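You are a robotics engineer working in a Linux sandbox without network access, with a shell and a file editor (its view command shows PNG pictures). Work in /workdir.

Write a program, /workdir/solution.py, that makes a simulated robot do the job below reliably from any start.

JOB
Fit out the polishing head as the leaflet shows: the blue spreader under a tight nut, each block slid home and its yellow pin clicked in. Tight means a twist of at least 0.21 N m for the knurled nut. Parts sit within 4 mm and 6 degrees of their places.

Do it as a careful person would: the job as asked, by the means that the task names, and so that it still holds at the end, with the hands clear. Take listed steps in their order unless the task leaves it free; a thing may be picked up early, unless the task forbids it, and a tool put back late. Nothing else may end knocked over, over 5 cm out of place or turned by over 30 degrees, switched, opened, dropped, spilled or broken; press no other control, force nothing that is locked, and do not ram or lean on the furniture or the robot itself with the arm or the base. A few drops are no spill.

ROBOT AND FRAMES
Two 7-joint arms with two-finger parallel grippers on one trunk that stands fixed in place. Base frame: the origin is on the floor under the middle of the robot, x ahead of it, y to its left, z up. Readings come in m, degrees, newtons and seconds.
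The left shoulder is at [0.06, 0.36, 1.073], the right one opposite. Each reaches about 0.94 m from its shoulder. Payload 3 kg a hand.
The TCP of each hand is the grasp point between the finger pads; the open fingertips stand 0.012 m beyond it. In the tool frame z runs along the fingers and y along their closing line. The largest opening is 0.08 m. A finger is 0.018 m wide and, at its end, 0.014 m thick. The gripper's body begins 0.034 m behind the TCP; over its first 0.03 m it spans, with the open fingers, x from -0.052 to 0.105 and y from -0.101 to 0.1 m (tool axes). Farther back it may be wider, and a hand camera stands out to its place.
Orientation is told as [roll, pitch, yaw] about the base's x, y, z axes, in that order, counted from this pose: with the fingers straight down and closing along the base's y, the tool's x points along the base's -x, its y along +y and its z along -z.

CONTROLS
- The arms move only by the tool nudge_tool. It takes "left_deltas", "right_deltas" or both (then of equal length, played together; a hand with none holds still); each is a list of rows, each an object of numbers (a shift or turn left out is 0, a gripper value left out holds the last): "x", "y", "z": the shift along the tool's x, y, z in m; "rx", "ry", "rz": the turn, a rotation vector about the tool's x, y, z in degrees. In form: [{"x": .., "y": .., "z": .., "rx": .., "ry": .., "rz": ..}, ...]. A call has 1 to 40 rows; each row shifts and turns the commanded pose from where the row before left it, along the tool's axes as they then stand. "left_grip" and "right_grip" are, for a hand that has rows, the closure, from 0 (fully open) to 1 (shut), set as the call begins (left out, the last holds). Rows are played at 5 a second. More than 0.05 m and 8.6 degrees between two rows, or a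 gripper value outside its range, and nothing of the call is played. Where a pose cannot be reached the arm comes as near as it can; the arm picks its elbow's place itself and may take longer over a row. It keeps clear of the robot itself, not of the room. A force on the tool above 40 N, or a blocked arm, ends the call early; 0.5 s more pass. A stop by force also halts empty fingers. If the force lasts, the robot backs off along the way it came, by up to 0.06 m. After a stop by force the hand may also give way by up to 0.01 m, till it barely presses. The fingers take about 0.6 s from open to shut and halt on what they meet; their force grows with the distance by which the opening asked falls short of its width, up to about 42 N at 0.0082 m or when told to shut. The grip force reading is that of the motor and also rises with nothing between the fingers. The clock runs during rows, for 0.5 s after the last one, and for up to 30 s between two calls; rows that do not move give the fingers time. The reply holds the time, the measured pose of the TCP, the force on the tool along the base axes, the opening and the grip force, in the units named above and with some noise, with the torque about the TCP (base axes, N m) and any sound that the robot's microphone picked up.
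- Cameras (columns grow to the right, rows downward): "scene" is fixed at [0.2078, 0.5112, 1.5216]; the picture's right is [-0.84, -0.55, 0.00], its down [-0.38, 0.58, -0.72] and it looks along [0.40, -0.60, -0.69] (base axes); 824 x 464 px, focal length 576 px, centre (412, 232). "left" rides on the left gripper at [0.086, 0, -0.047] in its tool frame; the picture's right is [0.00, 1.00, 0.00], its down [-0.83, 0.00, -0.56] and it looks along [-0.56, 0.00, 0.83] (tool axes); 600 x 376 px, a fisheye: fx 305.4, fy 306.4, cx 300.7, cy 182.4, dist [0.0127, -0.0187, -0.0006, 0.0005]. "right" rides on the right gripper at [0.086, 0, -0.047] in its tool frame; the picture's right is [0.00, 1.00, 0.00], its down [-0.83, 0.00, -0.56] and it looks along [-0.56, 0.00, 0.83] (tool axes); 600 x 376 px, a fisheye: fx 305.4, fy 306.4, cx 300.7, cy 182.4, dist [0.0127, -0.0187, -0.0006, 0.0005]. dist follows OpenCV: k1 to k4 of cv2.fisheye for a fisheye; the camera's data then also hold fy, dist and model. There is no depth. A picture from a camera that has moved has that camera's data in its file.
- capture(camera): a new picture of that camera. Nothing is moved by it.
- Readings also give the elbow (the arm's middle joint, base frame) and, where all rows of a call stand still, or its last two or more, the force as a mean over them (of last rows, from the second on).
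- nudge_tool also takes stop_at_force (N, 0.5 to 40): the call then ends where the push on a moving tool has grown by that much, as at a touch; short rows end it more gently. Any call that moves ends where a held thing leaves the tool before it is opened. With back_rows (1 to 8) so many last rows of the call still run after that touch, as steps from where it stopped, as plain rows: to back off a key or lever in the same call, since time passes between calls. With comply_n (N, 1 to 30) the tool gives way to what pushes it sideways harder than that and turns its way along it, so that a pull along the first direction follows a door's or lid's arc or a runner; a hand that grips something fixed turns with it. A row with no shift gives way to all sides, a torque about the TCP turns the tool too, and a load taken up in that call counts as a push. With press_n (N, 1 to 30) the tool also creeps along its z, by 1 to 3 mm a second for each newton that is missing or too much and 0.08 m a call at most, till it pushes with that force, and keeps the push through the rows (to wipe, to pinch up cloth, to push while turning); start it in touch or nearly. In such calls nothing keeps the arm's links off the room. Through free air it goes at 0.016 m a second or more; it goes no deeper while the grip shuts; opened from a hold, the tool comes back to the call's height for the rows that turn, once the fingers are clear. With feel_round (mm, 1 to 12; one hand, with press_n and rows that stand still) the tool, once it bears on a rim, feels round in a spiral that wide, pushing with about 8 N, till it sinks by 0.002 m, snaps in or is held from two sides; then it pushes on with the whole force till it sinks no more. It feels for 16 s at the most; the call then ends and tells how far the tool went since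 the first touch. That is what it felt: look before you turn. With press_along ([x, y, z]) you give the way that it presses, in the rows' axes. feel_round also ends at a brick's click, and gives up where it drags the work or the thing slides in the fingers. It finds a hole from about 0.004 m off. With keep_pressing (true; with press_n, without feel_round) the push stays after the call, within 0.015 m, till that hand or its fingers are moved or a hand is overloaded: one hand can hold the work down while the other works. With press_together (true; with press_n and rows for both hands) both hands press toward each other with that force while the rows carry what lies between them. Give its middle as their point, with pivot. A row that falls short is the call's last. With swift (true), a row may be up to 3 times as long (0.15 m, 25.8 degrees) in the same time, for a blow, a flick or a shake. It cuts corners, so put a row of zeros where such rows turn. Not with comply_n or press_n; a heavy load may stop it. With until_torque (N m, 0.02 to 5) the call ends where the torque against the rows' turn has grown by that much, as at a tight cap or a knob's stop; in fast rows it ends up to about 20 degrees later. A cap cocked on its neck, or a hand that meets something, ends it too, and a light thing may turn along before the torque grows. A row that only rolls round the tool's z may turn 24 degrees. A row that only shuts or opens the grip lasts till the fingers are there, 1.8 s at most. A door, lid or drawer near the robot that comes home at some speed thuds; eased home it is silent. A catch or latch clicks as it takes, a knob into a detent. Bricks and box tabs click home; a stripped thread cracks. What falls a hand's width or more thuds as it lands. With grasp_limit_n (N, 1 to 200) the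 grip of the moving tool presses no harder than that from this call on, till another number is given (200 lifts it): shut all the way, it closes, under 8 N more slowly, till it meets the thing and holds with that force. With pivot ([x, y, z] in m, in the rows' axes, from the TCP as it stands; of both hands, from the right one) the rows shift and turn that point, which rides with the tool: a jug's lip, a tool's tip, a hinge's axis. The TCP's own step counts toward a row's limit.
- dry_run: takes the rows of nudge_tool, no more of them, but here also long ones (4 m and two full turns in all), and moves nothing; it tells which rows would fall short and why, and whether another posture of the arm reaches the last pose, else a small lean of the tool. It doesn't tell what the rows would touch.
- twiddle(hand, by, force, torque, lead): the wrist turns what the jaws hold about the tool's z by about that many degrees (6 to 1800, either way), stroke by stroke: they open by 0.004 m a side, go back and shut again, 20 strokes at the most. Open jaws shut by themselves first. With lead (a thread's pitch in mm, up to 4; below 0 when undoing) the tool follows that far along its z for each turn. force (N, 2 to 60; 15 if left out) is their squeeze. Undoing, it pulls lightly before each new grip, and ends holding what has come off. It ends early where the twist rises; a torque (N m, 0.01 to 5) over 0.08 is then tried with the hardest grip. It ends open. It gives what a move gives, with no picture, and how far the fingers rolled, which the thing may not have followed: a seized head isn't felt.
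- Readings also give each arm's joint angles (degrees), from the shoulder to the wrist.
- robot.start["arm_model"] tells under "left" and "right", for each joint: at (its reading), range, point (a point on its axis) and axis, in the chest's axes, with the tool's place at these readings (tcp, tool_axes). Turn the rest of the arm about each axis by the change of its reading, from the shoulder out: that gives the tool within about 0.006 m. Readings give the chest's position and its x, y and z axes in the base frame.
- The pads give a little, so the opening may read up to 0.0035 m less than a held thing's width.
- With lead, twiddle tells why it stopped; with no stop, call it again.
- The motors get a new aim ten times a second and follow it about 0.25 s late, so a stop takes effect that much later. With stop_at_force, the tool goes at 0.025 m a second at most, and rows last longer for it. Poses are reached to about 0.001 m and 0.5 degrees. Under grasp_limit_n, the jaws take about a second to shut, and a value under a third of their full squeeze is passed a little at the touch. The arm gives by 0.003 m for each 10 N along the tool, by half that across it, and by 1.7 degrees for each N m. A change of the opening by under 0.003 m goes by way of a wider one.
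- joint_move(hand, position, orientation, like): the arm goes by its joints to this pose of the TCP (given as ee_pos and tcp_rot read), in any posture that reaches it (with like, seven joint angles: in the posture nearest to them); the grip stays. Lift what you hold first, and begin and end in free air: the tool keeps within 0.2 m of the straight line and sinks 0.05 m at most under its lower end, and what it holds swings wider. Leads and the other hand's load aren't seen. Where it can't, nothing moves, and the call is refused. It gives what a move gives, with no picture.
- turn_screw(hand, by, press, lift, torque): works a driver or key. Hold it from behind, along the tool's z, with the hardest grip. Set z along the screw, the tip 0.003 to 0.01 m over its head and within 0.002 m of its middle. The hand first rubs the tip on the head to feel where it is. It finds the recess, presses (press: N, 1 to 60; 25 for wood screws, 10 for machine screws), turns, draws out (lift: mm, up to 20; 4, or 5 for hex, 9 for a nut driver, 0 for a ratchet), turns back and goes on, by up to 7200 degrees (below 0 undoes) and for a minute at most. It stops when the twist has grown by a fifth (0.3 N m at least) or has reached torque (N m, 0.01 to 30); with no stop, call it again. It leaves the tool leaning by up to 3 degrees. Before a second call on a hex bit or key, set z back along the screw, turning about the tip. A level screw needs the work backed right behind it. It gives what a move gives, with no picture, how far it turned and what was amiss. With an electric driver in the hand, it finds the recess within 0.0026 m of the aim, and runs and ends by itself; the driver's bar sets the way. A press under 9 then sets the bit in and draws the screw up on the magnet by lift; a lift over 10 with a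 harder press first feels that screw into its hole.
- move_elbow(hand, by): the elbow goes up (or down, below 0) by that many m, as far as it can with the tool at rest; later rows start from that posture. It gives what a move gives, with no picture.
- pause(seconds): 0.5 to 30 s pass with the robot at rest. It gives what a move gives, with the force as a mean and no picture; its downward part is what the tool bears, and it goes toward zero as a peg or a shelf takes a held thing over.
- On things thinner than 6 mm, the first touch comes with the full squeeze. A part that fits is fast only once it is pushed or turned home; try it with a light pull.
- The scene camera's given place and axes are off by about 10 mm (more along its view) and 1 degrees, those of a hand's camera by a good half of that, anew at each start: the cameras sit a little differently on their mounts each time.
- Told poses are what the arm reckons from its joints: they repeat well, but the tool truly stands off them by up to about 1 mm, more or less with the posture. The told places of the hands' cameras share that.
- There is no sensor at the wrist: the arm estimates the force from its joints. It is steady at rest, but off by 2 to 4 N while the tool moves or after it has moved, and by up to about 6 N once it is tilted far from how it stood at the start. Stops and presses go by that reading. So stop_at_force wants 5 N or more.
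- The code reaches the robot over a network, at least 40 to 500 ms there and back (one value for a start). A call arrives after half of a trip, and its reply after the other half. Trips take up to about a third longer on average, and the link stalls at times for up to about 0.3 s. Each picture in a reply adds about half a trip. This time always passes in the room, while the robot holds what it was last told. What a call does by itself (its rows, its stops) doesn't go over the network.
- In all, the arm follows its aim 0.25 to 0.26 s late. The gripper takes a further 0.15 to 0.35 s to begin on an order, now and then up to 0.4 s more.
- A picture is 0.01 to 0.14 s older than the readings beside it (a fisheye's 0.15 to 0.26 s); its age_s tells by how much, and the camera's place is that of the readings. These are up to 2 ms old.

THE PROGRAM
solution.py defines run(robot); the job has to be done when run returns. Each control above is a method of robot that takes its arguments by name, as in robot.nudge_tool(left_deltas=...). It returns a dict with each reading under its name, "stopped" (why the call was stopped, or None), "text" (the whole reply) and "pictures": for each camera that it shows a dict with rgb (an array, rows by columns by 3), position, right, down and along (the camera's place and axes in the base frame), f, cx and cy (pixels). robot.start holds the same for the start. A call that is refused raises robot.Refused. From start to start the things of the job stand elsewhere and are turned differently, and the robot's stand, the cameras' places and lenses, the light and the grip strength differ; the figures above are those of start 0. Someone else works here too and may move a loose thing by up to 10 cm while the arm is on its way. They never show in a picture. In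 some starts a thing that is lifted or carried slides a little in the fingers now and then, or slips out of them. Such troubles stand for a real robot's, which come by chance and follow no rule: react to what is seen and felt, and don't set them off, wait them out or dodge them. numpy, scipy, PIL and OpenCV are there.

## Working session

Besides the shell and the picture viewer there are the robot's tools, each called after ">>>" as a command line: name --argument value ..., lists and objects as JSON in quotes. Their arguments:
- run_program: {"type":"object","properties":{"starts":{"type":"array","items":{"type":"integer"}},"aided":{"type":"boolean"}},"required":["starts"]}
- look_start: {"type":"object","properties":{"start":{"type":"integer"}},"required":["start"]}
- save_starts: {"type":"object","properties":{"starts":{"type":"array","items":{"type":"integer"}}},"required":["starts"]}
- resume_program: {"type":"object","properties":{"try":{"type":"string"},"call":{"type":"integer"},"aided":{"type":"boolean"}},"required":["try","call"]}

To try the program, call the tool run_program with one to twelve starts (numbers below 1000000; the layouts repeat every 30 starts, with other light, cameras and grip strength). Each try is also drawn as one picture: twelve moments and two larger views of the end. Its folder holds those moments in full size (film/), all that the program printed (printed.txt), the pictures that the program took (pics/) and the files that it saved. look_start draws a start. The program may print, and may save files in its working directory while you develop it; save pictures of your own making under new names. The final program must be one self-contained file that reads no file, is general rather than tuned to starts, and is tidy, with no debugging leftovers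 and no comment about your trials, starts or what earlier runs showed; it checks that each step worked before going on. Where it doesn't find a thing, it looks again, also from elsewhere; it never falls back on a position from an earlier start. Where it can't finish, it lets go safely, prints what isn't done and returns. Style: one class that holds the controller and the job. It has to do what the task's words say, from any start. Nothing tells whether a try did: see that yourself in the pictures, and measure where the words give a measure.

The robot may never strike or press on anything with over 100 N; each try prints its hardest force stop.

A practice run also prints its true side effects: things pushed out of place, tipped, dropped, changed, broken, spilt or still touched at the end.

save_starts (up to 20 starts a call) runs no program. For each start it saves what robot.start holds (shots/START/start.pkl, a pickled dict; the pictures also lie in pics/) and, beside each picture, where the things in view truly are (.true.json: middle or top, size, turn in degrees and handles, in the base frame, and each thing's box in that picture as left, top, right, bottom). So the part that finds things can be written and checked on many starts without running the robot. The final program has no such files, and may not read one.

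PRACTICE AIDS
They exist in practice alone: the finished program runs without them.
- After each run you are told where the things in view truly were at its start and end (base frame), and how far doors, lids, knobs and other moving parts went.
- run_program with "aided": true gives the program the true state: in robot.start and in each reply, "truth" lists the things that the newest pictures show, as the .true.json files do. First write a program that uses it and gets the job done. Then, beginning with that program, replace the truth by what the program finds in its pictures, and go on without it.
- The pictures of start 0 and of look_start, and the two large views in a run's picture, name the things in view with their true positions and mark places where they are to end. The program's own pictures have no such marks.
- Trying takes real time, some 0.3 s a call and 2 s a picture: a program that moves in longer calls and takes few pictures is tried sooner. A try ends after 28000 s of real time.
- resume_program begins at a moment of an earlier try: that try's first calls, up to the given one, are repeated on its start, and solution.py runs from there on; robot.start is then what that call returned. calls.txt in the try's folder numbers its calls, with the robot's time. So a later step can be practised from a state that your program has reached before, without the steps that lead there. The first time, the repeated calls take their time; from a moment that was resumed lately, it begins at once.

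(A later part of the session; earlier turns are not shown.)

```bash
cd /workdir/dev; ls; wc -l part1.py part2.py; cat mk.sh; cat part1.py
```

```text
a.txt
b.txt
base.py
cal0.pkl
core.py
core_old.py
d13.py
data.py
e1.py
e2.py
e3.py
e4.py
e5.py
ed.py
exp1.py
exp2.py
exp3.py
harness.py
heads.pkl
heads.py
lib.py
mk.sh
ms.py
p.sh
part1.py
part1_013.py
part2.py
part2_013.py
see.py
sh.py
t1.py
t10.py
t11.py
t12.py
t13.py
t14.py
t15.py
t16.py
t17.py
t18.py
t19.py
t2.py
t20.py
t21.py
t22.py
t23.py
t24.py
t25.py
t26.py
t27.py
t28.py
t29.py
t3.py
t4.py
t5.py
t6.py
t7.py
t8.py
t9.py
tr.sh
w.sh
  466 part1.py
  719 part2.py
 1185 total
#!/bin/bash
# mk.sh [exp.py]: builds core.py and solution.py (with the dev harness when an experiment file is given)
cd /workdir/dev; cat part1.py part2.py > core.py
if [ -n "$1" ]; then cat core.py harness.py $1 > ../solution.py; else cp core.py ../solution.py; fi
"""Fits out the polishing head: spreader, knurled nut, four abrasive blocks, four locking pins.

Lengths are in metres and angles in degrees. A pose of a hand is (TCP, yaw, lean): the tool is
turned by yaw about the vertical and leans about its closing line, the fingers towards the camera.
The place of a part is the middle of its underside; one that lies on its side is tilted towards its
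yaw. A step that goes wrong raises RuntimeError.
"""
from functools import lru_cache
from itertools import product
from types import SimpleNamespace as Record

import cv2
import numpy as np
from scipy.optimize import least_squares
from scipy.spatial.transform import Rotation

UP = np.array([0.0, 0.0, 1.0])
HANDS = ("right", "left")
SIDE = {"right": 1.0, "left": -1.0}

# The bench and the head. Heights on the head count from the top of its disc.
BENCH_Z = 0.72
DISC_HEIGHT, DISC_RADIUS = 0.044, 0.105
HOLE_ORBIT, HOLE_RADIUS = 0.094, 0.0042
RAIL_INNER, RAIL_OUTER, RAIL_START, RAIL_END, RAIL_TOP = 0.0185, 0.0285, 0.030, 0.066, 0.009
HUB_HALF, HUB_TOP, STUD_TOP = 0.030, 0.005, 0.022
BLOCK_ENTRY, BLOCK_HOME = 0.098, 0.057
PIN_SHANK = 0.013
LEAFLET_FOOT, LEAFLET_SLOPE = 0.14, 35.0
CARRY_HEIGHT, HOVER = 0.118, 0.05
CAMERA = np.array([0.086, 0.0, -0.047])
NUT_TORQUE, NUT_STROKE, THREAD_PITCH, THREAD_LENGTH = 0.28, 240.0, 0.0015, 0.008


# ---- geometry

def heading(angle):
    """The level unit vector at an angle from the base's x."""
    a = np.radians(angle)
    return np.stack([np.cos(a), np.sin(a), np.zeros_like(a)], -1)


def bearing(vector):
    return float(np.degrees(np.arctan2(vector[1], vector[0])))


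def wrap(angle, period=360.0):
    return (angle + period / 2) % period - period / 2


def ramp(value, low, high):
    return np.clip((value - low) / (high - low), 0.0, 1.0)


def turned(yaw=0.0, pitch=0.0, roll=0.0):
    (cy, cp, cr), (sy, sp, sr) = (f(np.radians([yaw, pitch, roll])) for f in (np.cos, np.sin))
    return np.array([[cy * cp, cy * sp * sr - sy * cr, cy * sp * cr + sy * sr],
                     [sy * cp, sy * sp * sr + cy * cr, sy * sp * cr - cy * sr],
                     [-sp, cp * sr, cp * cr]])


def tool_axes(yaw, lean, roll=0.0):
    return turned(yaw, lean, roll) * [-1.0, 1.0, -1.0]


def flat_distance(a, b):
    return float(np.hypot(a[0] - b[0], a[1] - b[1]))


def ring(radius, z):
    return radius * heading(np.arange(0.0, 360.0, 15.0)) + z * UP


def rectangle(x, y, z):
    return np.array([[x, y, z], [-x, y, z], [-x, -y, z], [x, -y, z]])


def hole_places(centre, yaw):
    return centre + HOLE_ORBIT * heading(yaw + 90.0 * np.arange(4))


def fingertip_depth(lean):
    """How far the lowest edge of the fingers lies under the TCP."""
    return 0.012 * np.cos(np.radians(lean)) + 0.009 * abs(np.sin(np.radians(lean)))


@lru_cache(maxsize=None)
def hand_points(opening):
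    """Points on the fingers, the gripper's body and its cameras in the tool frame, each with a margin."""
    points = []
    for z in np.linspace(0.012, -0.033, 16):
        thickness = np.interp(-z, [0.005, 0.02, 0.034], [0.0145, 0.023, 0.027])
        half = np.interp(-z, [0.005, 0.034], [0.009, 0.0105])
        points += [(x, side * (opening / 2 + y), z, 0.0)
                   for x, y, side in product((-half, 0, half), np.linspace(0, thickness, 4), (-1, 1))]
    body = [(-0.02, -0.034), (0.0, -0.034), (0.02, -0.034), (-0.03, -0.06), (0.03, -0.06)]
    front = [(0.075, -0.053), (0.086, -0.046), (0.097, -0.040), (0.112, -0.065)]
    back = [(-0.053, -0.042), (-0.042, -0.042), (-0.03, -0.042), (-0.053, -0.065), (-0.053, -0.087)]
    for section, half, count in ((body, 0.1, 17), (front, 0.016, 3), (back, 0.045, 7)):
        points += [(x, y, z, 0.002) for (x, z), y in product(section, np.linspace(-half, half, count))]
    return np.array(points)


def gaps(points, columns):
    """Distances from points to upright columns (x, y, yaw, half length, half width, rounding, top)."""
    x, y, yaw, length, width, rounding, top = columns.T
    dx, dy, above = points[:, :1] - x, points[:, 1:2] - y, points[:, 2:3] - top
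    c, s = np.cos(np.radians(yaw)), np.sin(np.radians(yaw))
    u, v = np.abs(dx * c + dy * s) - length + rounding, np.abs(dy * c - dx * s) - width + rounding
    aside = np.hypot(np.maximum(u, 0), np.maximum(v, 0)) + np.minimum(np.maximum(u, v), 0) - rounding
    return np.where((aside > 0) & (above > 0), np.hypot(aside, above), np.maximum(aside, above))


def in_sight(eye, points, columns):
    """Which of the points no column hides from an eye."""
    shares = np.minimum(np.arange(0.003, 0.12, 0.005) / np.linalg.norm(eye - points[0]), 0.9)
    rays = points[:, None] + shares[None, :, None] * (eye - points)[:, None]
    near = columns[np.hypot(*(columns[:, :2] - points[0, :2]).T) - columns[:, 3] < 0.15]
    return (gaps(rays.reshape(-1, 3), near).min(1, initial=1.0) > -0.0005).reshape(len(points), -1).all(1)


# The loose things. hull: the convex shape that shows the colour. solids: columns as (half length,
# half width, rounding, top). rest: how high it stands over the bench. period: after how much it
# looks the same again. turns: the tool's yaws against the part, with the width between the pads.
# holds: where the fingertips' lowest edge may be, as (shift away from the camera, height).
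KINDS = {
    "spreader": Record(colour="blue", hull=np.r_[ring(0.023, 0), ring(0.023, 0.003), ring(0.02, 0.009)],
                       solids=[(0.023, 0.023, 0.023, 0.009)], rest=0.0, period=45.0,
                       turns=[(turn, 0.046) for turn in range(0, 360, 45)],
                       holds=[(0.0, 0.0015), (0.006, 0.0015), (-0.006, 0.0015), (0.0, 0.004)], leans=range(0, 31, 5)),
    "nut": Record(colour="brass", hull=np.r_[ring(0.0148, 0.004), ring(0.0148, 0.016)],
                  solids=[(0.015, 0.015, 0.015, 0.016)], rest=0.0, period=None,
                  turns=[(turn, 0.030) for turn in range(0, 360, 5)],
                  holds=[(0.0, 0.004), (0.0, 0.009), (0.006, 0.004), (-0.004, 0.009)], leans=range(0, 36, 5)),
    "block": Record(colour="brown", hull=np.r_[rectangle(0.021, 0.017, 0.0056), rectangle(0.021, 0.017, 0.034),
                                               rectangle(0.019, 0.015, 0.036)],
                    solids=[(0.028, 0.023, 0.003, 0.0056), (0.021, 0.017, 0.0, 0.035)], rest=0.0, period=180.0,
                    turns=[(0, 0.034), (90, 0.042), (180, 0.034), (270, 0.042)],
                    holds=[(0.0, 0.017), (0.0, 0.021), (0.0, 0.025)], leans=range(0, 36, 5)),
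    "pin": Record(colour="yellow", hull=np.r_[ring(0.006, PIN_SHANK), ring(0.008, 0.021), ring(0.008, 0.036)],
                  solids=[(0.008, 0.008, 0.008, 0.036)], rest=0.009, period=None,
                  turns=[(turn, 0.016) for turn in range(0, 360, 10)],
                  holds=[(0.0, 0.020), (0.003, 0.020), (-0.003, 0.020), (0.0, 0.025)], leans=range(0, 46, 5)),
    "rack": Record(colour="tan", hull=np.r_[rectangle(0.085, 0.022, 0), rectangle(0.085, 0.022, 0.022)],
                   solids=[(0.085, 0.022, 0.0, 0.022)], rest=0.0, period=180.0),
}


def is_same(thing, other):
    return thing.name == other.name and flat_distance(thing.place, other.place) < 0.012


def attitude(thing):
    return turned(thing.yaw, thing.tilt)


def hull_of(thing):
    return thing.place + KINDS[thing.name].hull @ attitude(thing).T


def columns_of(thing):
    """The room that a thing takes up."""
    solids = KINDS[thing.name].solids
    if thing.tilt:
        length, width = solids[-1][3] / 2, solids[0][1]
        middle = thing.place + length * attitude(thing)[:, 2]
        return [(*middle[:2], thing.yaw, length, width, 0.0, hull_of(thing)[:, 2].max())]
    return [(*thing.place[:2], thing.yaw, *solid[:3], thing.place[2] + solid[3]) for solid in solids]


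def grasps(thing, seat):
    """The ways of holding a thing: the tool's lean and the TCP's place against the thing when it is upright.

    With a sweep, the fingers come down wide open beside the thing and draw it to the TCP as they shut.
    """
    kind = KINDS[thing.name]
    widths = sorted({width for _, width in kind.turns})
    if thing.tilt:
        for lean, way in product(range(-25, 50, 5), (1, -1)):
            yield Record(lean=lean - way * thing.tilt, shift=way * (widths[0] / 2 - fingertip_depth(lean) - 0.0015),
                         height=0.027, width=widths[0], sweep=0.0, cost=40 + abs(lean))
        return
    sweeps = [0] if seat.final or thing.name not in ("spreader", "nut") else [0, 1, -1]
    for lean, (rank, (shift, height)), width, sweep in product(seat.leans or kind.leans, enumerate(kind.holds),
                                                               widths, sweeps):
        if not (seat.leans and shift):
            yield Record(lean=lean, shift=shift, height=height + fingertip_depth(lean), width=width,
                         sweep=sweep * (0.036 - width / 2),
                         cost=abs(lean) + 8 * min(rank, 2) + 10 * (width != widths[0]) + 25 * abs(sweep))


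def holding(grasp, spot, yaw, sweep=0.0):
    """The pose in which a grasp holds a part that is at a spot."""
    tilt = -np.sign(grasp.lean) * spot.tilt
    return spot.place + turned(yaw, tilt) @ [grasp.shift, sweep, grasp.height], yaw, grasp.lean + tilt


def raised(pose, height):
    return pose[0] + height * UP, pose[1], pose[2]


def changed(record, **fields):
    return Record(**{**vars(record), **fields})


# ---- pictures

def project(view, points):
    """The pixels of points in the base frame."""
    q = (np.asarray(points, float) - view.origin) @ view.axes
    r = np.hypot(q[..., 0], q[..., 1]) + 1e-12
    if view.dist is None:
        radius = r / np.maximum(q[..., 2], 1e-6)
    else:
        theta = np.arctan2(r, q[..., 2])
        radius = theta * np.polyval([*view.dist[::-1], 1.0], theta * theta)
    return view.centre + view.focal * q[..., :2] * (radius / r)[..., None]


def cast(view, pixels, z):
    """Where the rays through pixels meet the level z."""
    q = (np.asarray(pixels, float) - view.centre) / view.focal
    radius = np.hypot(q[..., 0], q[..., 1]) + 1e-12
    theta = np.arctan(radius)
    if view.dist is not None:
        for _ in range(8):
            theta = radius / np.polyval([*view.dist[::-1], 1.0], theta * theta)
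    ray = np.concatenate([q * (np.sin(theta) / radius)[..., None], np.cos(theta)[..., None]], -1) @ view.axes.T
    return view.origin + ray * (z - view.origin[2]) / np.minimum(ray[..., 2:], -1e-6)


def sample(image, pixels):
    """The image's values at an array (rows by columns by 2) of pixels."""
    pixels = pixels.astype(np.float32)
    return cv2.remap(image, pixels[..., 0], pixels[..., 1], cv2.INTER_LINEAR, borderMode=cv2.BORDER_REPLICATE)


def in_frame(view, pixels, border=2):
    rows, columns = view.rgb.shape[:2]
    u, v = pixels[..., 0], pixels[..., 1]
    return (u >= border) & (u <= columns - 1 - border) & (v >= border) & (v <= rows - 1 - border)


def remounted(view, mount):
    """The view with its camera shifted and turned on its mount."""
    return changed(view, origin=view.told_origin + view.told_axes @ mount[:3],
                   axes=view.told_axes @ Rotation.from_rotvec(mount[3:]).as_matrix())


def pixel_size(view, point):
    return np.linalg.norm(point - view.origin) / view.focal[0]


def log_colours(rgb):
    """For each pixel: red against green, green against blue, and brightness, as logarithms."""
    level = np.log(cv2.GaussianBlur(rgb.astype(np.float32), (0, 0), 0.8) + 6)
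    return np.dstack([level[..., :2] - level[..., 1:], level.mean(2)])


def colour_masks(rgb, neutral):
    """From 0 to 1, how far each pixel has the colours of the parts, of the rack and of the stone mat."""
    red, yellow, light = np.moveaxis(log_colours(rgb) - neutral, -1, 0)
    glint = ramp(rgb[..., 0].astype(np.float32), 235, 252)
    salmon = ramp(red - yellow, 0.08, 0.14) * ramp(red, 0.15, 0.22) * ramp(light, -0.4, -0.15)
    masks = {"blue": ramp(-yellow, 0.12, 0.3),
             "brass": ramp(yellow * (1 + 3 * glint), 0.15, 0.45),
             "yellow": ramp(yellow, 0.45, 0.75),
             "brown": ramp(red + yellow, 0.12, 0.3) * ramp(red - yellow, -0.1, -0.03) * (1 - salmon),
             "tan": ramp(yellow, 0.1, 0.26) * ramp(yellow - red, 0.02, 0.1),
             "salmon": salmon}
    return {name: mask.astype(np.float32) for name, mask in masks.items()}


def make_view(picture, mount, neutral):
    u, _, vt = np.linalg.svd(np.array([picture["right"], picture["down"], picture["along"]], float).T)
    view = Record(rgb=np.asarray(picture["rgb"]), told_axes=u @ vt,
                  told_origin=np.array(picture["position"], float),
                  centre=np.array([picture["cx"], picture["cy"]], float),
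                  focal=np.array([picture["f"], picture.get("fy", picture["f"])], float),
                  dist=np.array(picture["dist"], float) if picture.get("model") == "fisheye" else None)
    view.grey = view.rgb.astype(np.float32).mean(2)
    view.masks = colour_masks(view.rgb, neutral)
    view.blockers = np.zeros((0, 7))
    return remounted(view, mount)


def level_grid(xs, ys, z):
    return np.stack(np.broadcast_arrays(xs[:, None], ys[None, :], z), -1)


def match_head(view, xs, ys, z, yaws):
    """How well the pattern of the eight rails fits at each yaw and each place of a level grid."""
    cell = xs[1] - xs[0]
    half = int(0.072 / cell)
    pixels = project(view, level_grid(xs, ys, z))
    seen = in_frame(view, pixels).astype(np.uint8)
    red = sample(np.log(view.rgb[..., 0].astype(np.float32) + 8), pixels)
    red = np.minimum(red - cv2.GaussianBlur(red, (0, 0), 0.015 / cell), 0.3) * seen
    ticks = np.arange(-half, half + 1) * cell
    whole = cv2.erode(seen, np.ones((half, half), np.uint8))
    scores = []
    for yaw in yaws:
        local = np.abs(level_grid(ticks, ticks, 0.0) @ turned(yaw))[..., :2]
        far, near = local.max(-1), local.min(-1)
        rails = (far > RAIL_START) & (far < RAIL_END) & (near > RAIL_INNER) & (near < RAIL_OUTER)
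        pattern = -cv2.GaussianBlur(rails.astype(np.float32), (0, 0), 0.003 / cell)
        scores.append(np.pad(cv2.matchTemplate(red, pattern, cv2.TM_CCOEFF_NORMED), half) * whole)
    return np.array(scores)


def find_hole(view, guess, radius, reach):
    """The middle of a dark round hole in a level face within reach of a guess, or None."""
    cell = 0.0004
    ticks = np.arange(-int((reach + 2 * radius) / cell), int((reach + 2 * radius) / cell) + 1) * cell
    patch = np.log(8 + sample(view.grey, project(view, level_grid(guess[0] + ticks, guess[1] + ticks, guess[2]))))
    span = int(1.5 * radius / cell)
    offsets = np.arange(-span, span + 1) * cell
    r = np.hypot(offsets[:, None], offsets[None, :])
    inside, ring = (r < 0.85 * radius), (r > 1.15 * radius) & (r < 1.5 * radius)
    response = cv2.filter2D(patch, -1, (ring / ring.sum() - inside / inside.sum()).astype(np.float32))
    response[np.hypot(ticks[:, None], ticks[None, :]) > reach] = -np.inf
    i, j = np.unravel_index(np.argmax(response), response.shape)
    middle = np.array([guess[0] + ticks[i], guess[1] + ticks[j], guess[2]])
    spokes = heading(np.arange(0.0, 360.0, 10.0))
    steps = np.linspace(0.5 * radius, 1.5 * radius, 41)
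    for _ in range(2):
        pixels = project(view, middle + spokes[:, None] * steps[None, :, None])
        slope = np.gradient(cv2.GaussianBlur(sample(view.grey, pixels), (9, 1), 2), axis=1)
        weight = np.maximum(slope - 0.5 * slope.max(1, keepdims=True), 0) + 1e-12
        edge = (weight * steps).sum(1) / weight.sum(1)
        usable = in_frame(view, pixels[:, -1]) & (slope.max(1) > 0.25 * np.median(slope.max(1)))
        design = np.c_[spokes[:, :2], np.ones(len(spokes))]
        for limit in (0.25, 0.12, 0.12):
            if usable.sum() < 24:
                return None
            fit = np.linalg.lstsq(design[usable], edge[usable], rcond=None)[0]
            usable &= np.abs(design @ fit - edge) < limit * radius
        middle[:2] += fit[:2]
    clear = response[i, j] > 0.15 and usable.sum() >= 26 and abs(fit[2] / radius - 1) < 0.2
    return middle if clear else None


def outline(view, hull, place, axes, count=72):
    """Points of a convex part along its outline in a picture; their pixels and normals; which are in sight."""
    pixels = project(view, place + hull @ axes.T)
    order = cv2.convexHull(pixels.astype(np.float32), returnPoints=False)[:, 0]
    order = np.r_[order, order[0]]
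    sides = np.diff(pixels[order], axis=0)
    run = np.r_[0, np.cumsum(np.hypot(*sides.T) + 1e-9)]
    along = (np.arange(count) + 0.5) * run[-1] / count
    points = np.stack([np.interp(along, run, column) for column in hull[order].T], -1)
    normals = sides[np.searchsorted(run, along) - 1] @ np.array([[0, -1], [1, 0]])
    spots = place + points @ axes.T
    return (points, project(view, spots), normals / (np.hypot(*normals.T)[:, None] + 1e-9),
            in_sight(view.origin, spots, view.blockers))


def likeness(view, kind, place, axes):
    """From 0 to 1, how well the part's colour fills its outline and ends there, as far as it is in sight."""
    _, pixels, normals, shown = outline(view, kind.hull, place, axes)
    if not shown.any():
        return 0.0
    margin = max(2.0, 0.002 / pixel_size(view, place))
    middle = pixels[shown].mean(0)
    probes = np.array([pixels + margin * normals, pixels - margin * normals, middle + 0.65 * (pixels - middle)])
    outside, inside, core = (sample(view.masks[kind.colour], probes) * in_frame(view, probes[0]))[:, shown]
    return float(np.mean(inside * (1 - outside)) * (0.5 + 0.5 * core.mean()) * ramp(shown.mean(), 0.1, 0.5))


def colour_edges(view, kind, place, axes, reach):
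    """Where the part's colour ends near its outline: points of the part, normals, and the edge's pixels."""
    points, pixels, normals, shown = outline(view, kind.hull, place, axes)
    steps = np.linspace(-1, 1, 41) * max(3.0, reach / pixel_size(view, place))
    probes = pixels[:, None] + steps[None, :, None] * normals[:, None]
    profile = sample(view.masks[kind.colour], probes) - 0.5
    falls = (profile[:, :-1] > 0) & (profile[:, 1:] <= 0) & in_frame(view, probes[:, 1:])
    found = np.flatnonzero(falls.any(1) & shown)
    at = np.argmin(np.where(falls, np.abs(steps[:-1]), np.inf), axis=1)[found]
    before, after = profile[found, at], profile[found, at + 1]
    offsets = steps[at] + (steps[1] - steps[0]) * before / (before - after)
    return points[found], normals[found], pixels[found] + offsets[:, None] * normals[found]


def fit_outline(views, kind, posed, spread):
    """Moves a part until its outline lies on the edge of its colour; posed makes a pose of the shifts."""
    def misfit(x):
        place, axes = posed(x)
        errors = [np.sum((project(view, place + points @ axes.T) - edges) * normals, 1)
                  for view, (points, normals, edges) in zip(views, marks)]
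        return np.concatenate([*errors, x / spread])

    shifts = np.zeros(len(spread))
    for reach in (0.008, 0.004, 0.002, 0.0015):
        marks = [colour_edges(view, kind, *posed(shifts), reach) for view in views]
        if sum(len(mark[0]) for mark in marks) >= 12:
            scale = max(0.7, 0.25 * reach / pixel_size(views[-1], posed(shifts)[0]))
            shifts = least_squares(misfit, shifts, loss="cauchy", f_scale=scale, x_scale=spread, max_nfev=8).x
    return shifts


def star_yaw(view, place):
    """How the spreader is turned, from the eight bright points of its star."""
    angles = np.arange(0.0, 360.0, 5.0)
    pixels = project(view, place + 0.009 * UP + np.array([0.017, 0.0185, 0.02])[:, None, None] * heading(angles))
    wave = np.log(sample(view.grey, pixels) + 8).mean(0) @ np.exp(8j * np.radians(angles))
    return float(np.degrees(np.angle(wave)) / 8 - 5.6)


def exposure(view, thing):
    """The share of a thing's outline that is in sight."""
    _, pixels, _, shown = outline(view, KINDS[thing.name].hull, thing.place, attitude(thing))
    return float(np.mean(shown & in_frame(view, pixels)))


def measure(views, guess, free_height=False):
    """A thing as the views show it near a guess."""
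    def shifted(start, x):
        return changed(start, place=start.place + x[:3] * [1, 1, free_height], yaw=start.yaw + x[3] * turns)

    def fitted(start):
        def posed(x):
            return shifted(start, x).place, attitude(shifted(start, x))

        thing = shifted(start, fit_outline(views, kind, posed, np.array([0.02, 0.02, 0.005, 30.0])))
        return changed(thing, range=np.linalg.norm(thing.place - views[-1].origin),
                       score=min(likeness(view, kind, thing.place, attitude(thing)) for view in views))

    kind = KINDS[guess.name]
    turns = kind.period == 180 or guess.tilt != 0
    best = fitted(guess)
    if guess.name == "block":
        best = max(best, fitted(changed(best, yaw=best.yaw + 90)), key=lambda thing: thing.score)
    if guess.name == "spreader":
        best.yaw = star_yaw(views[0], best.place)
    return best


def sag(view, thing):
    """How far below its place a view shows a thing that can only have slid straight down."""
    depths = np.arange(-0.003, 0.0141, 0.001)
    scores = np.array([likeness(view, KINDS[thing.name], thing.place - depth * UP, attitude(thing)) for depth in depths])
    return float(np.average(depths, weights=np.maximum(scores - 0.85 * scores.max(), 0) + 1e-9))


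def detect(view, bench):
    """The things that stand upright on the bench in a view."""
    found = []
    for name, kind in KINDS.items():
        blobs = cv2.morphologyEx((view.masks[kind.colour] > 0.5).astype(np.uint8), cv2.MORPH_OPEN, np.ones((7, 7)))
        _, _, stats, centres = cv2.connectedComponentsWithStats(blobs)
        height = kind.hull[:, 2].mean()
        for area, centre in zip(stats[1:, cv2.CC_STAT_AREA], centres[1:]):
            place = cast(view, centre, bench + kind.rest + height) - height * UP
            if np.linalg.norm(place - view.origin) > 0.5:
                continue
            if not 0.4 < area / cv2.contourArea(outline(view, kind.hull, place, np.eye(3))[1].astype(np.float32)) < 1.6:
                continue
            yaws = np.arange(0.0, 180.0, 9.0) if kind.period == 180 else [0.0]
            yaw = max(yaws, key=lambda yaw: likeness(view, kind, place, turned(yaw)))
            thing = measure([view], Record(name=name, place=place, yaw=yaw, tilt=0.0, pixel=centre))
            if thing.score > (0.5 if name in ("rack", "spreader") else 0.65):
                found.append(thing)
    return [thing for thing in found if thing.name == "rack" or
            not any(other.score > thing.score and np.hypot(*(other.pixel - thing.pixel)) < 6 for other in found)]
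```

```bash
cd /workdir/dev; cat part2.py | head -480
```

```text
class HeadFitter:
    """The controller and the job."""

    def __init__(self, robot):
        self.robot = robot
        self.state = robot.start
        self.arm = {hand: self.read_arm(hand) for hand in HANDS}
        self.mount = {camera: np.zeros(6) for camera in robot.start["pictures"]}
        self.neutral = {}
        self.bench = BENCH_Z
        self.head, self.slot_yaw = None, 0.0
        self.head_for = {}
        self.loose, self.fitted = [], []
        self.clutter = set()
        self.firm_ground = []
        self.aim = {}
        self.held = None
        self.failed = []

    # ---- moving

    def read_arm(self, hand):
        model = self.robot.start["arm_model"][hand]
        points, fingers = np.array(model["point"]), np.array(model["tool_axes"])[2]
        wrist_to_tcp = np.array(model["tcp"]) - points[5]
        length = wrist_to_tcp @ fingers
        shoulder = np.array(self.robot.start["chest position"]) + points[1]
        forearm = points[5] - points[3]
        return Record(shoulder=shoulder, upper=np.linalg.norm(points[3] - points[1]), fore=np.linalg.norm(forearm),
                      crook=np.arccos(abs(forearm @ model["axis"][4]) / np.linalg.norm(forearm)),
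                      length=length, offset=np.linalg.norm(wrist_to_tcp - length * fingers),
                      roll_range=model["range"][6],
                      rest=shoulder + ([0.33, 0.0, -0.02] if hand == "right" else [0.30, 0.26, -0.02]))

    def azimuth(self, hand, point):
        return bearing(point - self.arm[hand].shoulder)

    def middle_yaw(self, hand, point):
        """The yaw at a point that leaves the wrist as much room to turn one way as the other."""
        return self.azimuth(hand, point) - SIDE[hand] * np.mean(self.arm[hand].roll_range)

    def slack(self, hand, tcp, yaw, lean):
        """How much farther the arm could stretch at a pose; below zero it cannot take the pose well."""
        arm, axes = self.arm[hand], tool_axes(yaw, lean)
        to_flange = tcp - arm.length * axes[:, 2] - arm.shoulder
        free_roll = SIDE[hand] * (bearing(to_flange) - yaw)
        roll = free_roll + wrap(bearing([-to_flange @ axes[:, 0], SIDE[hand] * to_flange @ axes[:, 1]]) - free_roll)
        allowed = np.clip(roll, arm.roll_range[0] + 4, arm.roll_range[1] - 4)
        if abs(roll - allowed) > 12:
            return -1.0
        a = np.radians(allowed)
        wrist = to_flange - arm.offset * (SIDE[hand] * np.sin(a) * axes[:, 1] - np.cos(a) * axes[:, 0])
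        distance = np.linalg.norm(wrist)
        cosine = (arm.fore ** 2 + distance ** 2 - arm.upper ** 2) / (2 * arm.fore * distance)
        forearm_dip = np.arcsin(-wrist[2] / distance) + np.arccos(min(cosine, 1.0)) + arm.crook
        fingers_dip = np.arctan2(-axes[2, 2], axes[:, 2] @ heading(bearing(wrist)))
        if distance < 0.28 or np.degrees(fingers_dip - forearm_dip) < 12:
            return -1.0
        return arm.upper + arm.fore - distance

    def tcp(self, hand):
        return np.array(self.state[hand + "_ee_pos"], float)

    def axes(self, hand):
        roll, pitch, yaw = self.state[hand + "_tcp_rot"]
        return tool_axes(yaw, pitch, roll)

    def pose(self, hand):
        """The measured pose, its yaw counted on through full turns of the wrist."""
        _, lean, yaw = self.state[hand + "_tcp_rot"]
        swing, bend, roll = self.state[hand + "_joint angles"][4:]
        expected = self.azimuth(hand, self.tcp(hand)) - SIDE[hand] * (roll + swing * np.cos(np.radians(bend)))
        return self.tcp(hand), expected + wrap(yaw - expected), lean

    def rows_through(self, hand, poses, step, turn):
        """Rows for nudge_tool that lead through the given poses."""
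        last, axes = self.pose(hand), self.axes(hand)
        here, rows = last[0], []
        aim = self.aim.get(hand)
        if aim is not None and np.linalg.norm(aim[0] - here) < 0.002:
            # Rows shift the commanded pose, which lies between the last aim and the measured pose.
            here = (here + aim[0]) / 2
            axes = Rotation.from_matrix([axes, tool_axes(*aim[1:])]).mean().as_matrix()
        for pose in poses:
            swing = np.hypot(pose[1] - last[1], pose[2] - last[2])
            count = int(max(1, np.ceil(np.linalg.norm(pose[0] - last[0]) / step), np.ceil(swing / turn)))
            for share in np.arange(1, count + 1) / count:
                there, yaw, lean = (a + share * (b - a) for a, b in zip(last, pose))
                new_axes = tool_axes(yaw, lean)
                values = [*((there - here) @ axes), *Rotation.from_matrix(axes.T @ new_axes).as_rotvec(degrees=True)]
                rows.append(dict(zip(("x", "y", "z", "rx", "ry", "rz"), map(float, values))))
                here, axes = there, new_axes
            last = pose
        return rows

    def play(self, hand, rows, opening=None, **options):
        """Plays rows; tells whether they ran to their end."""
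        if any(rows) or options:
            self.aim[hand] = None
        if opening is not None:
            options[hand + "_grip"] = float(np.clip(1 - opening / 0.08, 0, 1))
        for first in range(0, len(rows), 40):
            self.state = self.robot.nudge_tool(**{hand + "_deltas": rows[first:first + 40]}, **options)
            if self.state["stopped"]:
                return False
        return True

    def move(self, hand, *poses, step=0.045, turn=7.5, rest=0, **options):
        reached = self.play(hand, self.rows_through(hand, poses, step, turn) + [{}] * rest, **options)
        if reached:
            self.aim[hand] = poses[-1]
        return reached

    def glide(self, hand, *poses, **options):
        """A move that should meet nothing."""
        if not self.move(hand, *poses, rest=1, **options):
            raise RuntimeError(f"the {hand} arm was stopped: {self.state['stopped']}")

    def settle(self, hand, pose):
        """Brings the tool exactly to a pose nearby."""
        for _ in range(3):
            if np.linalg.norm(self.tcp(hand) - pose[0]) < 0.0007:
                break
            self.glide(hand, pose, step=0.015)

    def feel(self, hand, pose, force=6.0, step=0.003):
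        """Moves until the pose is reached or something is met; tells whether it was reached."""
        return self.move(hand, pose, step=step, rest=1, stop_at_force=force)

    def grip(self, hand, opening):
        """Sets the fingers and tells the width between them."""
        self.play(hand, [{}] * 2, opening=opening)
        return self.state[hand + "_grip_width"]

    def rise(self, hand, height):
        self.glide(hand, raised(self.pose(hand), height), step=0.012)

    def travel(self, hand, tcp, yaw, lean, **options):
        """Goes to a pose over the top of the work, turning the wrist where the arm has room to."""
        here, yaw0, lean0 = self.pose(hand)
        depth = max(-(hand_points(0.08)[:, :3] @ tool_axes(0, tilt)[2]).min() for tilt in (lean0, lean))
        first, last = (np.array([p[0], p[1], max(p[2], self.bench + CARRY_HEIGHT + depth)]) for p in (here, tcp))
        poses = [(first, yaw0, lean0)] if first[2] > here[2] else []
        shoulder = self.arm[hand].shoulder
        for share in np.linspace(0, 1, 7)[1:-1]:
            point, way, tilt = (a + share * (b - a) for a, b in zip((first, yaw0, lean0), (last, yaw, lean)))
            while self.slack(hand, point, way, tilt) < 0 < tilt - 5 and flat_distance(point, shoulder) < 0.75:
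                tilt -= 5
            while -1 < self.slack(hand, point, way, tilt) < 0.02:
                point = point + 0.005 * heading(bearing(shoulder - point))
            poses.append((point, way, tilt))
        poses.append((last, yaw, lean))
        if last[2] > tcp[2]:
            poses.append((tcp, yaw, lean))
        self.glide(hand, *poses, **options)

    def park(self, hand):
        """Takes a hand out of the other arm's way, into a posture with the elbow up."""
        place = self.arm[hand].rest
        if np.linalg.norm(self.tcp(hand) - place) < 0.02:
            return
        yaw = self.azimuth(hand, place)
        tcp, way, lean = self.pose(hand)
        if tcp[2] < self.bench + 0.2:
            inward = 0.03 * heading(bearing(self.arm[hand].shoulder - tcp)) * (self.slack(hand, tcp, way, lean) < 0.05)
            self.travel(hand, np.r_[(tcp + inward)[:2], self.bench + 0.2], way, lean)
        try:
            self.state = self.robot.joint_move(hand=hand, position=place.tolist(), orientation=[0.0, 0.0, yaw],
                                               like=[SIDE[hand] * yaw, -25.0, 0.0, 148.0, 0.0, 58.0, 0.0])
        except self.robot.Refused:
            self.travel(hand, place, yaw, 0.0)

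    def use(self, hand):
        """Clears the way for a hand."""
        self.park("left" if hand == "right" else "right")

    # ---- seeing

    def look(self, hand):
        """A picture from a hand's camera, taken once the arm has come to rest."""
        self.state = self.robot.pause(seconds=0.5)
        picture = self.robot.capture(camera=hand)["pictures"][hand]
        if hand not in self.neutral:
            self.neutral[hand] = np.median(log_colours(picture["rgb"])[:260], axis=(0, 1))
        return make_view(picture, self.mount[hand], self.neutral[hand])

    def among(self, view, thing=None):
        """The view with all that may hide a thing in it."""
        return changed(view, blockers=self.columns(self.others(thing) if thing else self.fitted))

    def look_at(self, hand, target, turn, lean, distance):
        """Takes a picture of a point with open fingers, or from as near to it as the arm reaches."""
        self.use(hand)
        yaw = self.azimuth(hand, target) + SIDE[hand] * turn
        tcp = target - tool_axes(yaw, lean) @ (CAMERA + distance * np.array([-0.5, 0.0, 0.866]))
        shoulder = self.arm[hand].shoulder
        way = heading(bearing(shoulder - target)) * np.sign(flat_distance(tcp, shoulder) - 0.55)
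        for _ in range(20):
            if self.slack(hand, tcp, yaw, lean) < 0.04:
                tcp = tcp + 0.01 * way
        self.travel(hand, tcp, yaw, lean, opening=0.08)
        return self.look(hand)

    def find_head(self):
        """Finds the head roughly by the pattern of its rails."""
        xs, ys, yaws = np.arange(0.1, 1.1, 0.003), np.arange(-0.6, 0.6, 0.003), np.arange(0.0, 90.0, 6.0)
        z = self.bench + DISC_HEIGHT + RAIL_TOP / 2
        scores = [match_head(make_view(picture, self.mount[camera], 0.0), xs, ys, z, yaws)
                  for camera, picture in self.robot.start["pictures"].items()]
        stands = [("right", 0.50, -0.15, 15.0), ("right", 0.58, -0.20, 0.0), ("right", 0.42, -0.25, 25.0),
                  ("left", 0.50, 0.15, 15.0), ("left", 0.58, 0.30, 0.0), ("left", 0.42, 0.20, 25.0)]
        for hand, x, y, lean in stands:
            self.use(hand)
            self.travel(hand, np.array([x, y, self.bench + 0.32]), 0.0, lean)
            scores.append(match_head(self.look(hand), xs, ys, z, yaws))
            best = np.max(scores, axis=0)
            k, i, j = np.unravel_index(np.argmax(best), best.shape)
            if best[k, i, j] > 0.6:
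                self.head, self.slot_yaw = np.array([xs[i], ys[j], self.bench + DISC_HEIGHT]), yaws[k]
                self.neutral.clear()
                return
        raise RuntimeError("the polishing head was not found")

    def calibrate(self, hand):
        """Measures the head, and how the hand's camera sits on its mount, from the four pin holes."""
        views, fit = [], np.r_[self.head, self.slot_yaw, self.mount[hand]]
        start = fit.copy()
        spread = np.array([0.02, 0.02, 0.0002 if self.head_for else 0.001, 5.0, *[0.005] * 3, *[0.012] * 3])

        def misfit(x):
            holes = hole_places(x[:3], x[3])
            errors = [project(remounted(view, x[4:]), holes[k]) - pixel for view, k, pixel in marks]
            return np.concatenate([*errors, 0.3 * (x - start) / spread])

        stands = [(0, 25, 0.26), (-70, 0, 0.19), (10, 0, 0.16), (90, 10, 0.19), (170, 8, 0.19),
                  (130, 15, 0.24), (45, 25, 0.22)]
        for count, stand in enumerate(stands, 1):
            views.append(self.look_at(hand, fit[:3], *stand))
            for reach in (0.02, 0.004):
                marks = []
                for view in views:
                    view = remounted(view, fit[4:])
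                    for k, guess in enumerate(hole_places(fit[:3], fit[3])):
                        hole = find_hole(view, guess, HOLE_RADIUS, reach)
                        if hole is not None:
                            marks.append((view, k, project(view, hole)))
                result = least_squares(misfit, fit, loss="cauchy" if reach < 0.01 else "soft_l1", x_scale=spread)
                fit = result.x
            good = np.sum(np.hypot(*result.fun[:2 * len(marks)].reshape(-1, 2).T) < 1.0)
            if count >= 5 and good >= 13:
                break
        if good < 9:
            raise RuntimeError(f"the {hand} camera could not make out the holes of the head")
        if not self.head_for:
            self.head, self.slot_yaw, self.bench = fit[:3], fit[3], fit[2] - DISC_HEIGHT
        self.mount[hand], self.head_for[hand] = fit[4:], fit[:3]
        for view in views:
            self.take_stock(remounted(view, fit[4:]))

    def head_error(self, hand, view, near):
        """How far the head lies from its noted place for this arm as it now stands, by the holes in view."""
        errors, weights = [self.head_for[hand] - self.head], [0.3]
        for guess in hole_places(self.head, self.slot_yaw):
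            hole = find_hole(view, guess, HOLE_RADIUS, 0.003)
            if hole is not None and flat_distance(hole, guess) < 0.003:
                errors.append(hole - guess)
                weights.append(3.0 if flat_distance(hole, near) < 0.01 else 0.5)
        return np.average(errors, axis=0, weights=weights) * [1, 1, 0]

    def take_stock(self, view):
        """Notes the loose things and the low clutter that a view shows around the head."""
        for old in list(self.loose):
            sight = self.among(view, old)
            if (np.linalg.norm(old.place - view.origin) < 0.3 and exposure(sight, old) > 0.95
                    and measure([sight], old).score < 0.3):
                self.forget(old)
        for thing in detect(self.among(view), self.bench):
            x, y, _ = thing.place - self.head
            if x > LEAFLET_FOOT or abs(y) > 0.6 or np.hypot(x, y) < DISC_RADIUS:
                continue
            same = [old for old in self.loose if flat_distance(old.place, thing.place) < 0.02
                    and (old.name == "rack") == (thing.name == "rack")]
            if all(thing.score / thing.range > old.score / old.range or thing.range < 0.22 for old in same):
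                self.forget(*same)
                self.loose.append(thing)
        rows, columns = np.nonzero(cv2.erode(view.masks["salmon"], np.ones((3, 3))) > 0.7)
        points = cast(view, np.c_[columns, rows], self.bench + 0.005)
        steep = np.hypot(*(points - view.origin)[:, :2].T) < view.origin[2] - self.bench
        self.clutter.update(map(tuple, np.round(points[steep, :2] / 0.006).astype(int)))

    def forget(self, *things):
        self.loose = [old for old in self.loose if not any(old is thing for thing in things)]

    def others(self, thing):
        return [other for other in self.loose + self.fitted if not is_same(other, thing)]

    def missing(self):
        """How many of the parts have been neither fitted nor found."""
        names = [thing.name for thing in self.loose + self.fitted]
        return sum(max(0, count - names.count(name))
                   for name, count in (("spreader", 1), ("nut", 1), ("block", 4), ("pin", 4)))

    def survey(self):
        """Looks over the bench from one place after another until all parts are known."""
        stands = [("left", -0.10, 0.26, 0.32), ("left", -0.01, 0.14, 0.22), ("right", -0.12, -0.02, 0.30),
                  ("right", 0.0, -0.14, 0.22), ("left", -0.06, 0.44, 0.26), ("left", -0.16, 0.12, 0.22),
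                  ("right", -0.18, -0.10, 0.22), ("left", 0.06, 0.14, 0.18)]
        for hand, x, y, distance in stands:
            if self.missing():
                self.take_stock(self.look_at(hand, self.head + [x, y, -DISC_HEIGHT], 0, 20, distance))

    # ---- planning

    def columns(self, things, clutter=()):
        """The head, some things and the clutter, as upright columns."""
        x, y, z = self.head
        rows = [(x, y, 0, DISC_RADIUS, DISC_RADIUS, DISC_RADIUS, z), (x, y, 0, 0.005, 0.005, 0.005, z + STUD_TOP),
                (x, y, self.slot_yaw, HUB_HALF, HUB_HALF, 0, z + HUB_TOP)]
        for yaw, side in product(self.slot_yaw + 90.0 * np.arange(4), (-0.5, 0.5)):
            middle = self.head + turned(yaw) @ [(RAIL_START + RAIL_END) / 2, side * (RAIL_INNER + RAIL_OUTER), 0]
            rows.append((*middle[:2], yaw, (RAIL_END - RAIL_START) / 2, (RAIL_OUTER - RAIL_INNER) / 2, 0, z + RAIL_TOP))
        for thing in things:
            rows += columns_of(thing)
        rows += [(0.006 * i, 0.006 * j, 0, 0.004, 0.004, 0.004, self.bench + 0.01) for i, j in clutter]
        return np.array(rows)

    def clearance(self, pose, opening, columns):
        """The least room around the hand at a pose."""
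        tcp, yaw, lean = pose
        shape = hand_points(round(opening, 3))
        points = tcp + shape[:, :3] @ tool_axes(yaw, lean).T
        points[:, 2] -= shape[:, 3]
        if points[:, 2].min() < self.bench:
            return -1.0
        reach = np.where(columns[:, 6] > points[shape[:, 3] > 0, 2].min() - 0.01, 0.13, 0.06)
        near = np.hypot(*(columns[:, :2] - tcp[:2]).T) - columns[:, 3] < reach
        # Heights are known much better than places, so room underneath counts four times.
        room = gaps(points * [1, 1, 4], columns[near] * [1, 1, 1, 1, 1, 1, 4]).min(1, initial=1.0) - shape[:, 3]
        to_leaflet = (self.head - points + [LEAFLET_FOOT, 0, -DISC_HEIGHT]) @ turned(pitch=LEAFLET_SLOPE)[:, 0]
        return min(room.min(), to_leaflet.min())

    def hidden(self, pose, thing, columns):
        """The share of a thing that the hand's camera cannot see at a pose."""
        tcp, yaw, lean = pose
        return 1 - in_sight(tcp + tool_axes(yaw, lean) @ CAMERA, hull_of(thing), columns).mean()

    def best_yaw(self, hand, grasp, spot, columns):
        """The least cost of holding a part at a spot, which is a thing or a seat, and the tool's yaw for that."""
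        best, is_seat = (np.inf, None), hasattr(spot, "entry")
        if flat_distance(spot.place, self.arm["left" if hand == "right" else "right"].rest) < 0.27:
            return best
        middle, favourite = self.middle_yaw(hand, spot.place), self.azimuth(hand, spot.place)
        if is_seat and spot.final and spot.name == "nut":
            favourite = middle + NUT_STROKE / 2
        stops = [changed(spot, place=place) for place in (spot.entry if is_seat else [spot.place])]
        sweep = 0.0 if is_seat else grasp.sweep
        plays = [0.006] if is_seat else np.linspace(0.012, 0.08 - grasp.width, 3) if sweep else [0.012]
        turns = [(180 * (grasp.lean > 0), grasp.width)] if spot.tilt else KINDS[spot.name].turns
        for turn, width in turns:
            yaw = middle + wrap(spot.yaw + turn - middle)
            poses = [holding(grasp, stop, yaw, sweep) for stop in stops]
            slack = min(self.slack(hand, *pose) for pose in poses)
            if width != grasp.width or slack < 0.004:
                continue
            cost = 40 * (1 - ramp(slack, 0, 0.035)) ** 2 + 0.02 * abs(yaw - favourite)
            cost += 30 * sum(tried == hand and flat_distance(place, spot.place) < 0.01 and abs(way - yaw) < 25
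                             for tried, place, way in self.failed)
            if is_seat and spot.final:
                cost += 3 + 3 * np.cos(np.radians(turn)) * (spot.name in ("block", "pin"))
            if cost >= best[0]:
                continue
            room = min(self.clearance(pose, width + play, columns) for pose, play in product(poses, plays))
            if room > (0.0 if is_seat and spot.name != "pin" else -0.004):
                cost += 40 * (1 - min(room / 0.006, 1.0)) ** 2
                if not is_seat and cost < best[0]:
                    cost += 30 * self.hidden(raised(poses[0], HOVER), spot, columns) ** 2
                best = min(best, (cost, yaw), key=lambda pair: pair[0])
        return best

    def plan(self, things, seat, without=None):
        """The best way of taking one of the things and setting it on a seat with one hand, or None."""
        best, least, placings = None, np.inf, {}
        present = self.others(without) if without else self.loose + self.fitted
        at_seat = self.columns(present, self.clutter)
        for thing in things:
            at_thing = self.columns(self.others(without or thing), self.clutter)
            for grasp, hand in product(grasps(thing, seat), HANDS):
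                cost = grasp.cost + 3 * (np.linalg.norm(self.tcp(hand) - self.arm[hand].rest) < 0.02)
                if cost >= least:
                    continue
                key = (hand, grasp.lean, grasp.shift, grasp.height, grasp.width)
                if key not in placings:
                    placings[key] = self.best_yaw(hand, grasp, seat, at_seat)
                placing, place_yaw = placings[key]
                if cost + placing < least:
                    picking, pick_yaw = self.best_yaw(hand, grasp, thing, at_thing)
                    if cost + placing + picking < least:
                        least = cost + placing + picking
                        best = changed(grasp, hand=hand, cost=least, thing=thing, seat=seat,
                                       pick_yaw=pick_yaw, place_yaw=place_yaw)
        return best

    def bench_seats(self, thing):
        """Free places on the bench for a thing to stand or lie as it does, the roomiest and handiest first."""
        columns = self.columns(self.others(thing), self.clutter)
        ground = cv2.convexHull(np.array(self.firm_ground, np.float32))
        spots = level_grid(np.arange(-0.3, 0.0, 0.02), np.arange(-0.2, 0.45, 0.02), 0.0).reshape(-1, 3)
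        spots = np.array([p for p in spots + self.head - DISC_HEIGHT * UP
                          if cv2.pointPolygonTest(ground, (float(p[0]), float(p[1])), True) > -0.005])
        room = gaps(spots, columns).min(1) - np.hypot(*columns_of(thing)[0][3:5])
        order = np.argsort(0.1 * np.hypot(spots[:, 0] - 0.55, spots[:, 1]) - np.minimum(room, 0.035 + 0.04 * bool(thing.tilt)))
        yaws = range(0, 360, 45) if thing.tilt else range(0, 180, 45) if thing.name == "block" else [0]
        seats = []
        for i, yaw in product(order[room[order] > 0.005][:12], yaws):
            middle = turned(yaw, thing.tilt)[:, 2] * [1, 1, 0] * KINDS[thing.name].solids[-1][3] / 2
            place = spots[i] - middle + (thing.place[2] - hull_of(thing)[:, 2].min()) * bool(thing.tilt) * UP
            seats.append(Record(name=thing.name, place=place, yaw=yaw, tilt=thing.tilt, entry=[place], leans=None,
                                final=False))
        return seats

    def plan_for(self, seat):
        """A way straight to the seat, or else to a free place on the bench from which there is one."""
        things = [thing for thing in self.loose if thing.name == seat.name]
        if not things:
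            raise RuntimeError(f"no loose {seat.name} was found")
        best = self.plan(things, seat)
        for thing in things:
            if (best is None or best.cost > 70 + 80 * bool(thing.tilt)) and (thing.name != "pin" or thing.tilt):
                limit = best.cost - 20 if best else np.inf
                for stop in self.bench_seats(thing):
                    onward = self.plan([Record(name=stop.name, place=stop.place, yaw=stop.yaw, tilt=stop.tilt)],
                                       seat, without=thing)
                    first = onward and onward.cost < limit and self.plan([thing], stop)
                    if first and first.cost < limit:
                        return first
        if best is None:
            raise RuntimeError(f"no {seat.name} can be brought to its place")
        return best

    # ---- handling

    def pick(self, plan):
        """Takes the planned thing; tells whether it was still as planned for."""
        hand, thing, opening = plan.hand, plan.thing, 0.08 if plan.sweep else plan.width + 0.012
        self.use(hand)
        pose = holding(plan, thing, plan.pick_yaw, plan.sweep)
        room = self.clearance(pose, opening, self.columns(self.others(thing)))
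        hover = HOVER if self.hidden(raised(pose, HOVER), thing, self.columns(self.others(thing))) < 0.5 else 0.12
        self.travel(hand, *raised(pose, hover), opening=opening)
        above = self.among(self.look(hand), thing)
        seen = measure([above], thing)
        self.forget(thing)
        if seen.score > 0.45:
            self.loose.append(seen)
        self.take_stock(above)
        period = 360.0 if thing.tilt else KINDS[thing.name].period
        turn = wrap(seen.yaw - thing.yaw, period) if period else 0.0
        if seen.score <= 0.45 or flat_distance(seen.place, thing.place) > 0.008 or abs(turn) > 15:
            return False
        pose = holding(plan, seen, plan.pick_yaw + turn, plan.sweep)
        if self.clearance(pose, opening, self.columns(self.others(seen))) < min(room - 0.002, 0.0):
            return False
        self.glide(hand, raised(pose, 0.035))
        self.feel(hand, raised(pose, 0.002), force=7.0, step=0.005)
        if self.tcp(hand)[2] - pose[0][2] > 0.005:
            raise RuntimeError(f"the fingers met something on their way down to the {thing.name}")
        near = self.among(self.look(hand), seen)
        if exposure(near, seen) > 0.6:
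            closer = measure([above, near], seen, free_height=True)
            if closer.score < 0.3:
                raise RuntimeError(f"the {thing.name} is not between the fingers")
            if thing.name != "pin":
                seen = changed(closer, place=np.r_[closer.place[:2], max(closer.place[2], seen.place[2])])
        self.settle(hand, holding(plan, seen, pose[1], plan.sweep))
        if abs(self.grip(hand, 0.0) - plan.width + 0.001) > 0.003:
            raise RuntimeError(f"the fingers missed the {thing.name}")
        self.forget(*[other for other in self.loose if is_same(other, seen)])
        seen.place = seen.place + plan.sweep * heading(pose[1] + 90)
        self.held, plan.thing, plan.pick_yaw = plan, seen, pose[1]
        gripped = self.look(hand)
```

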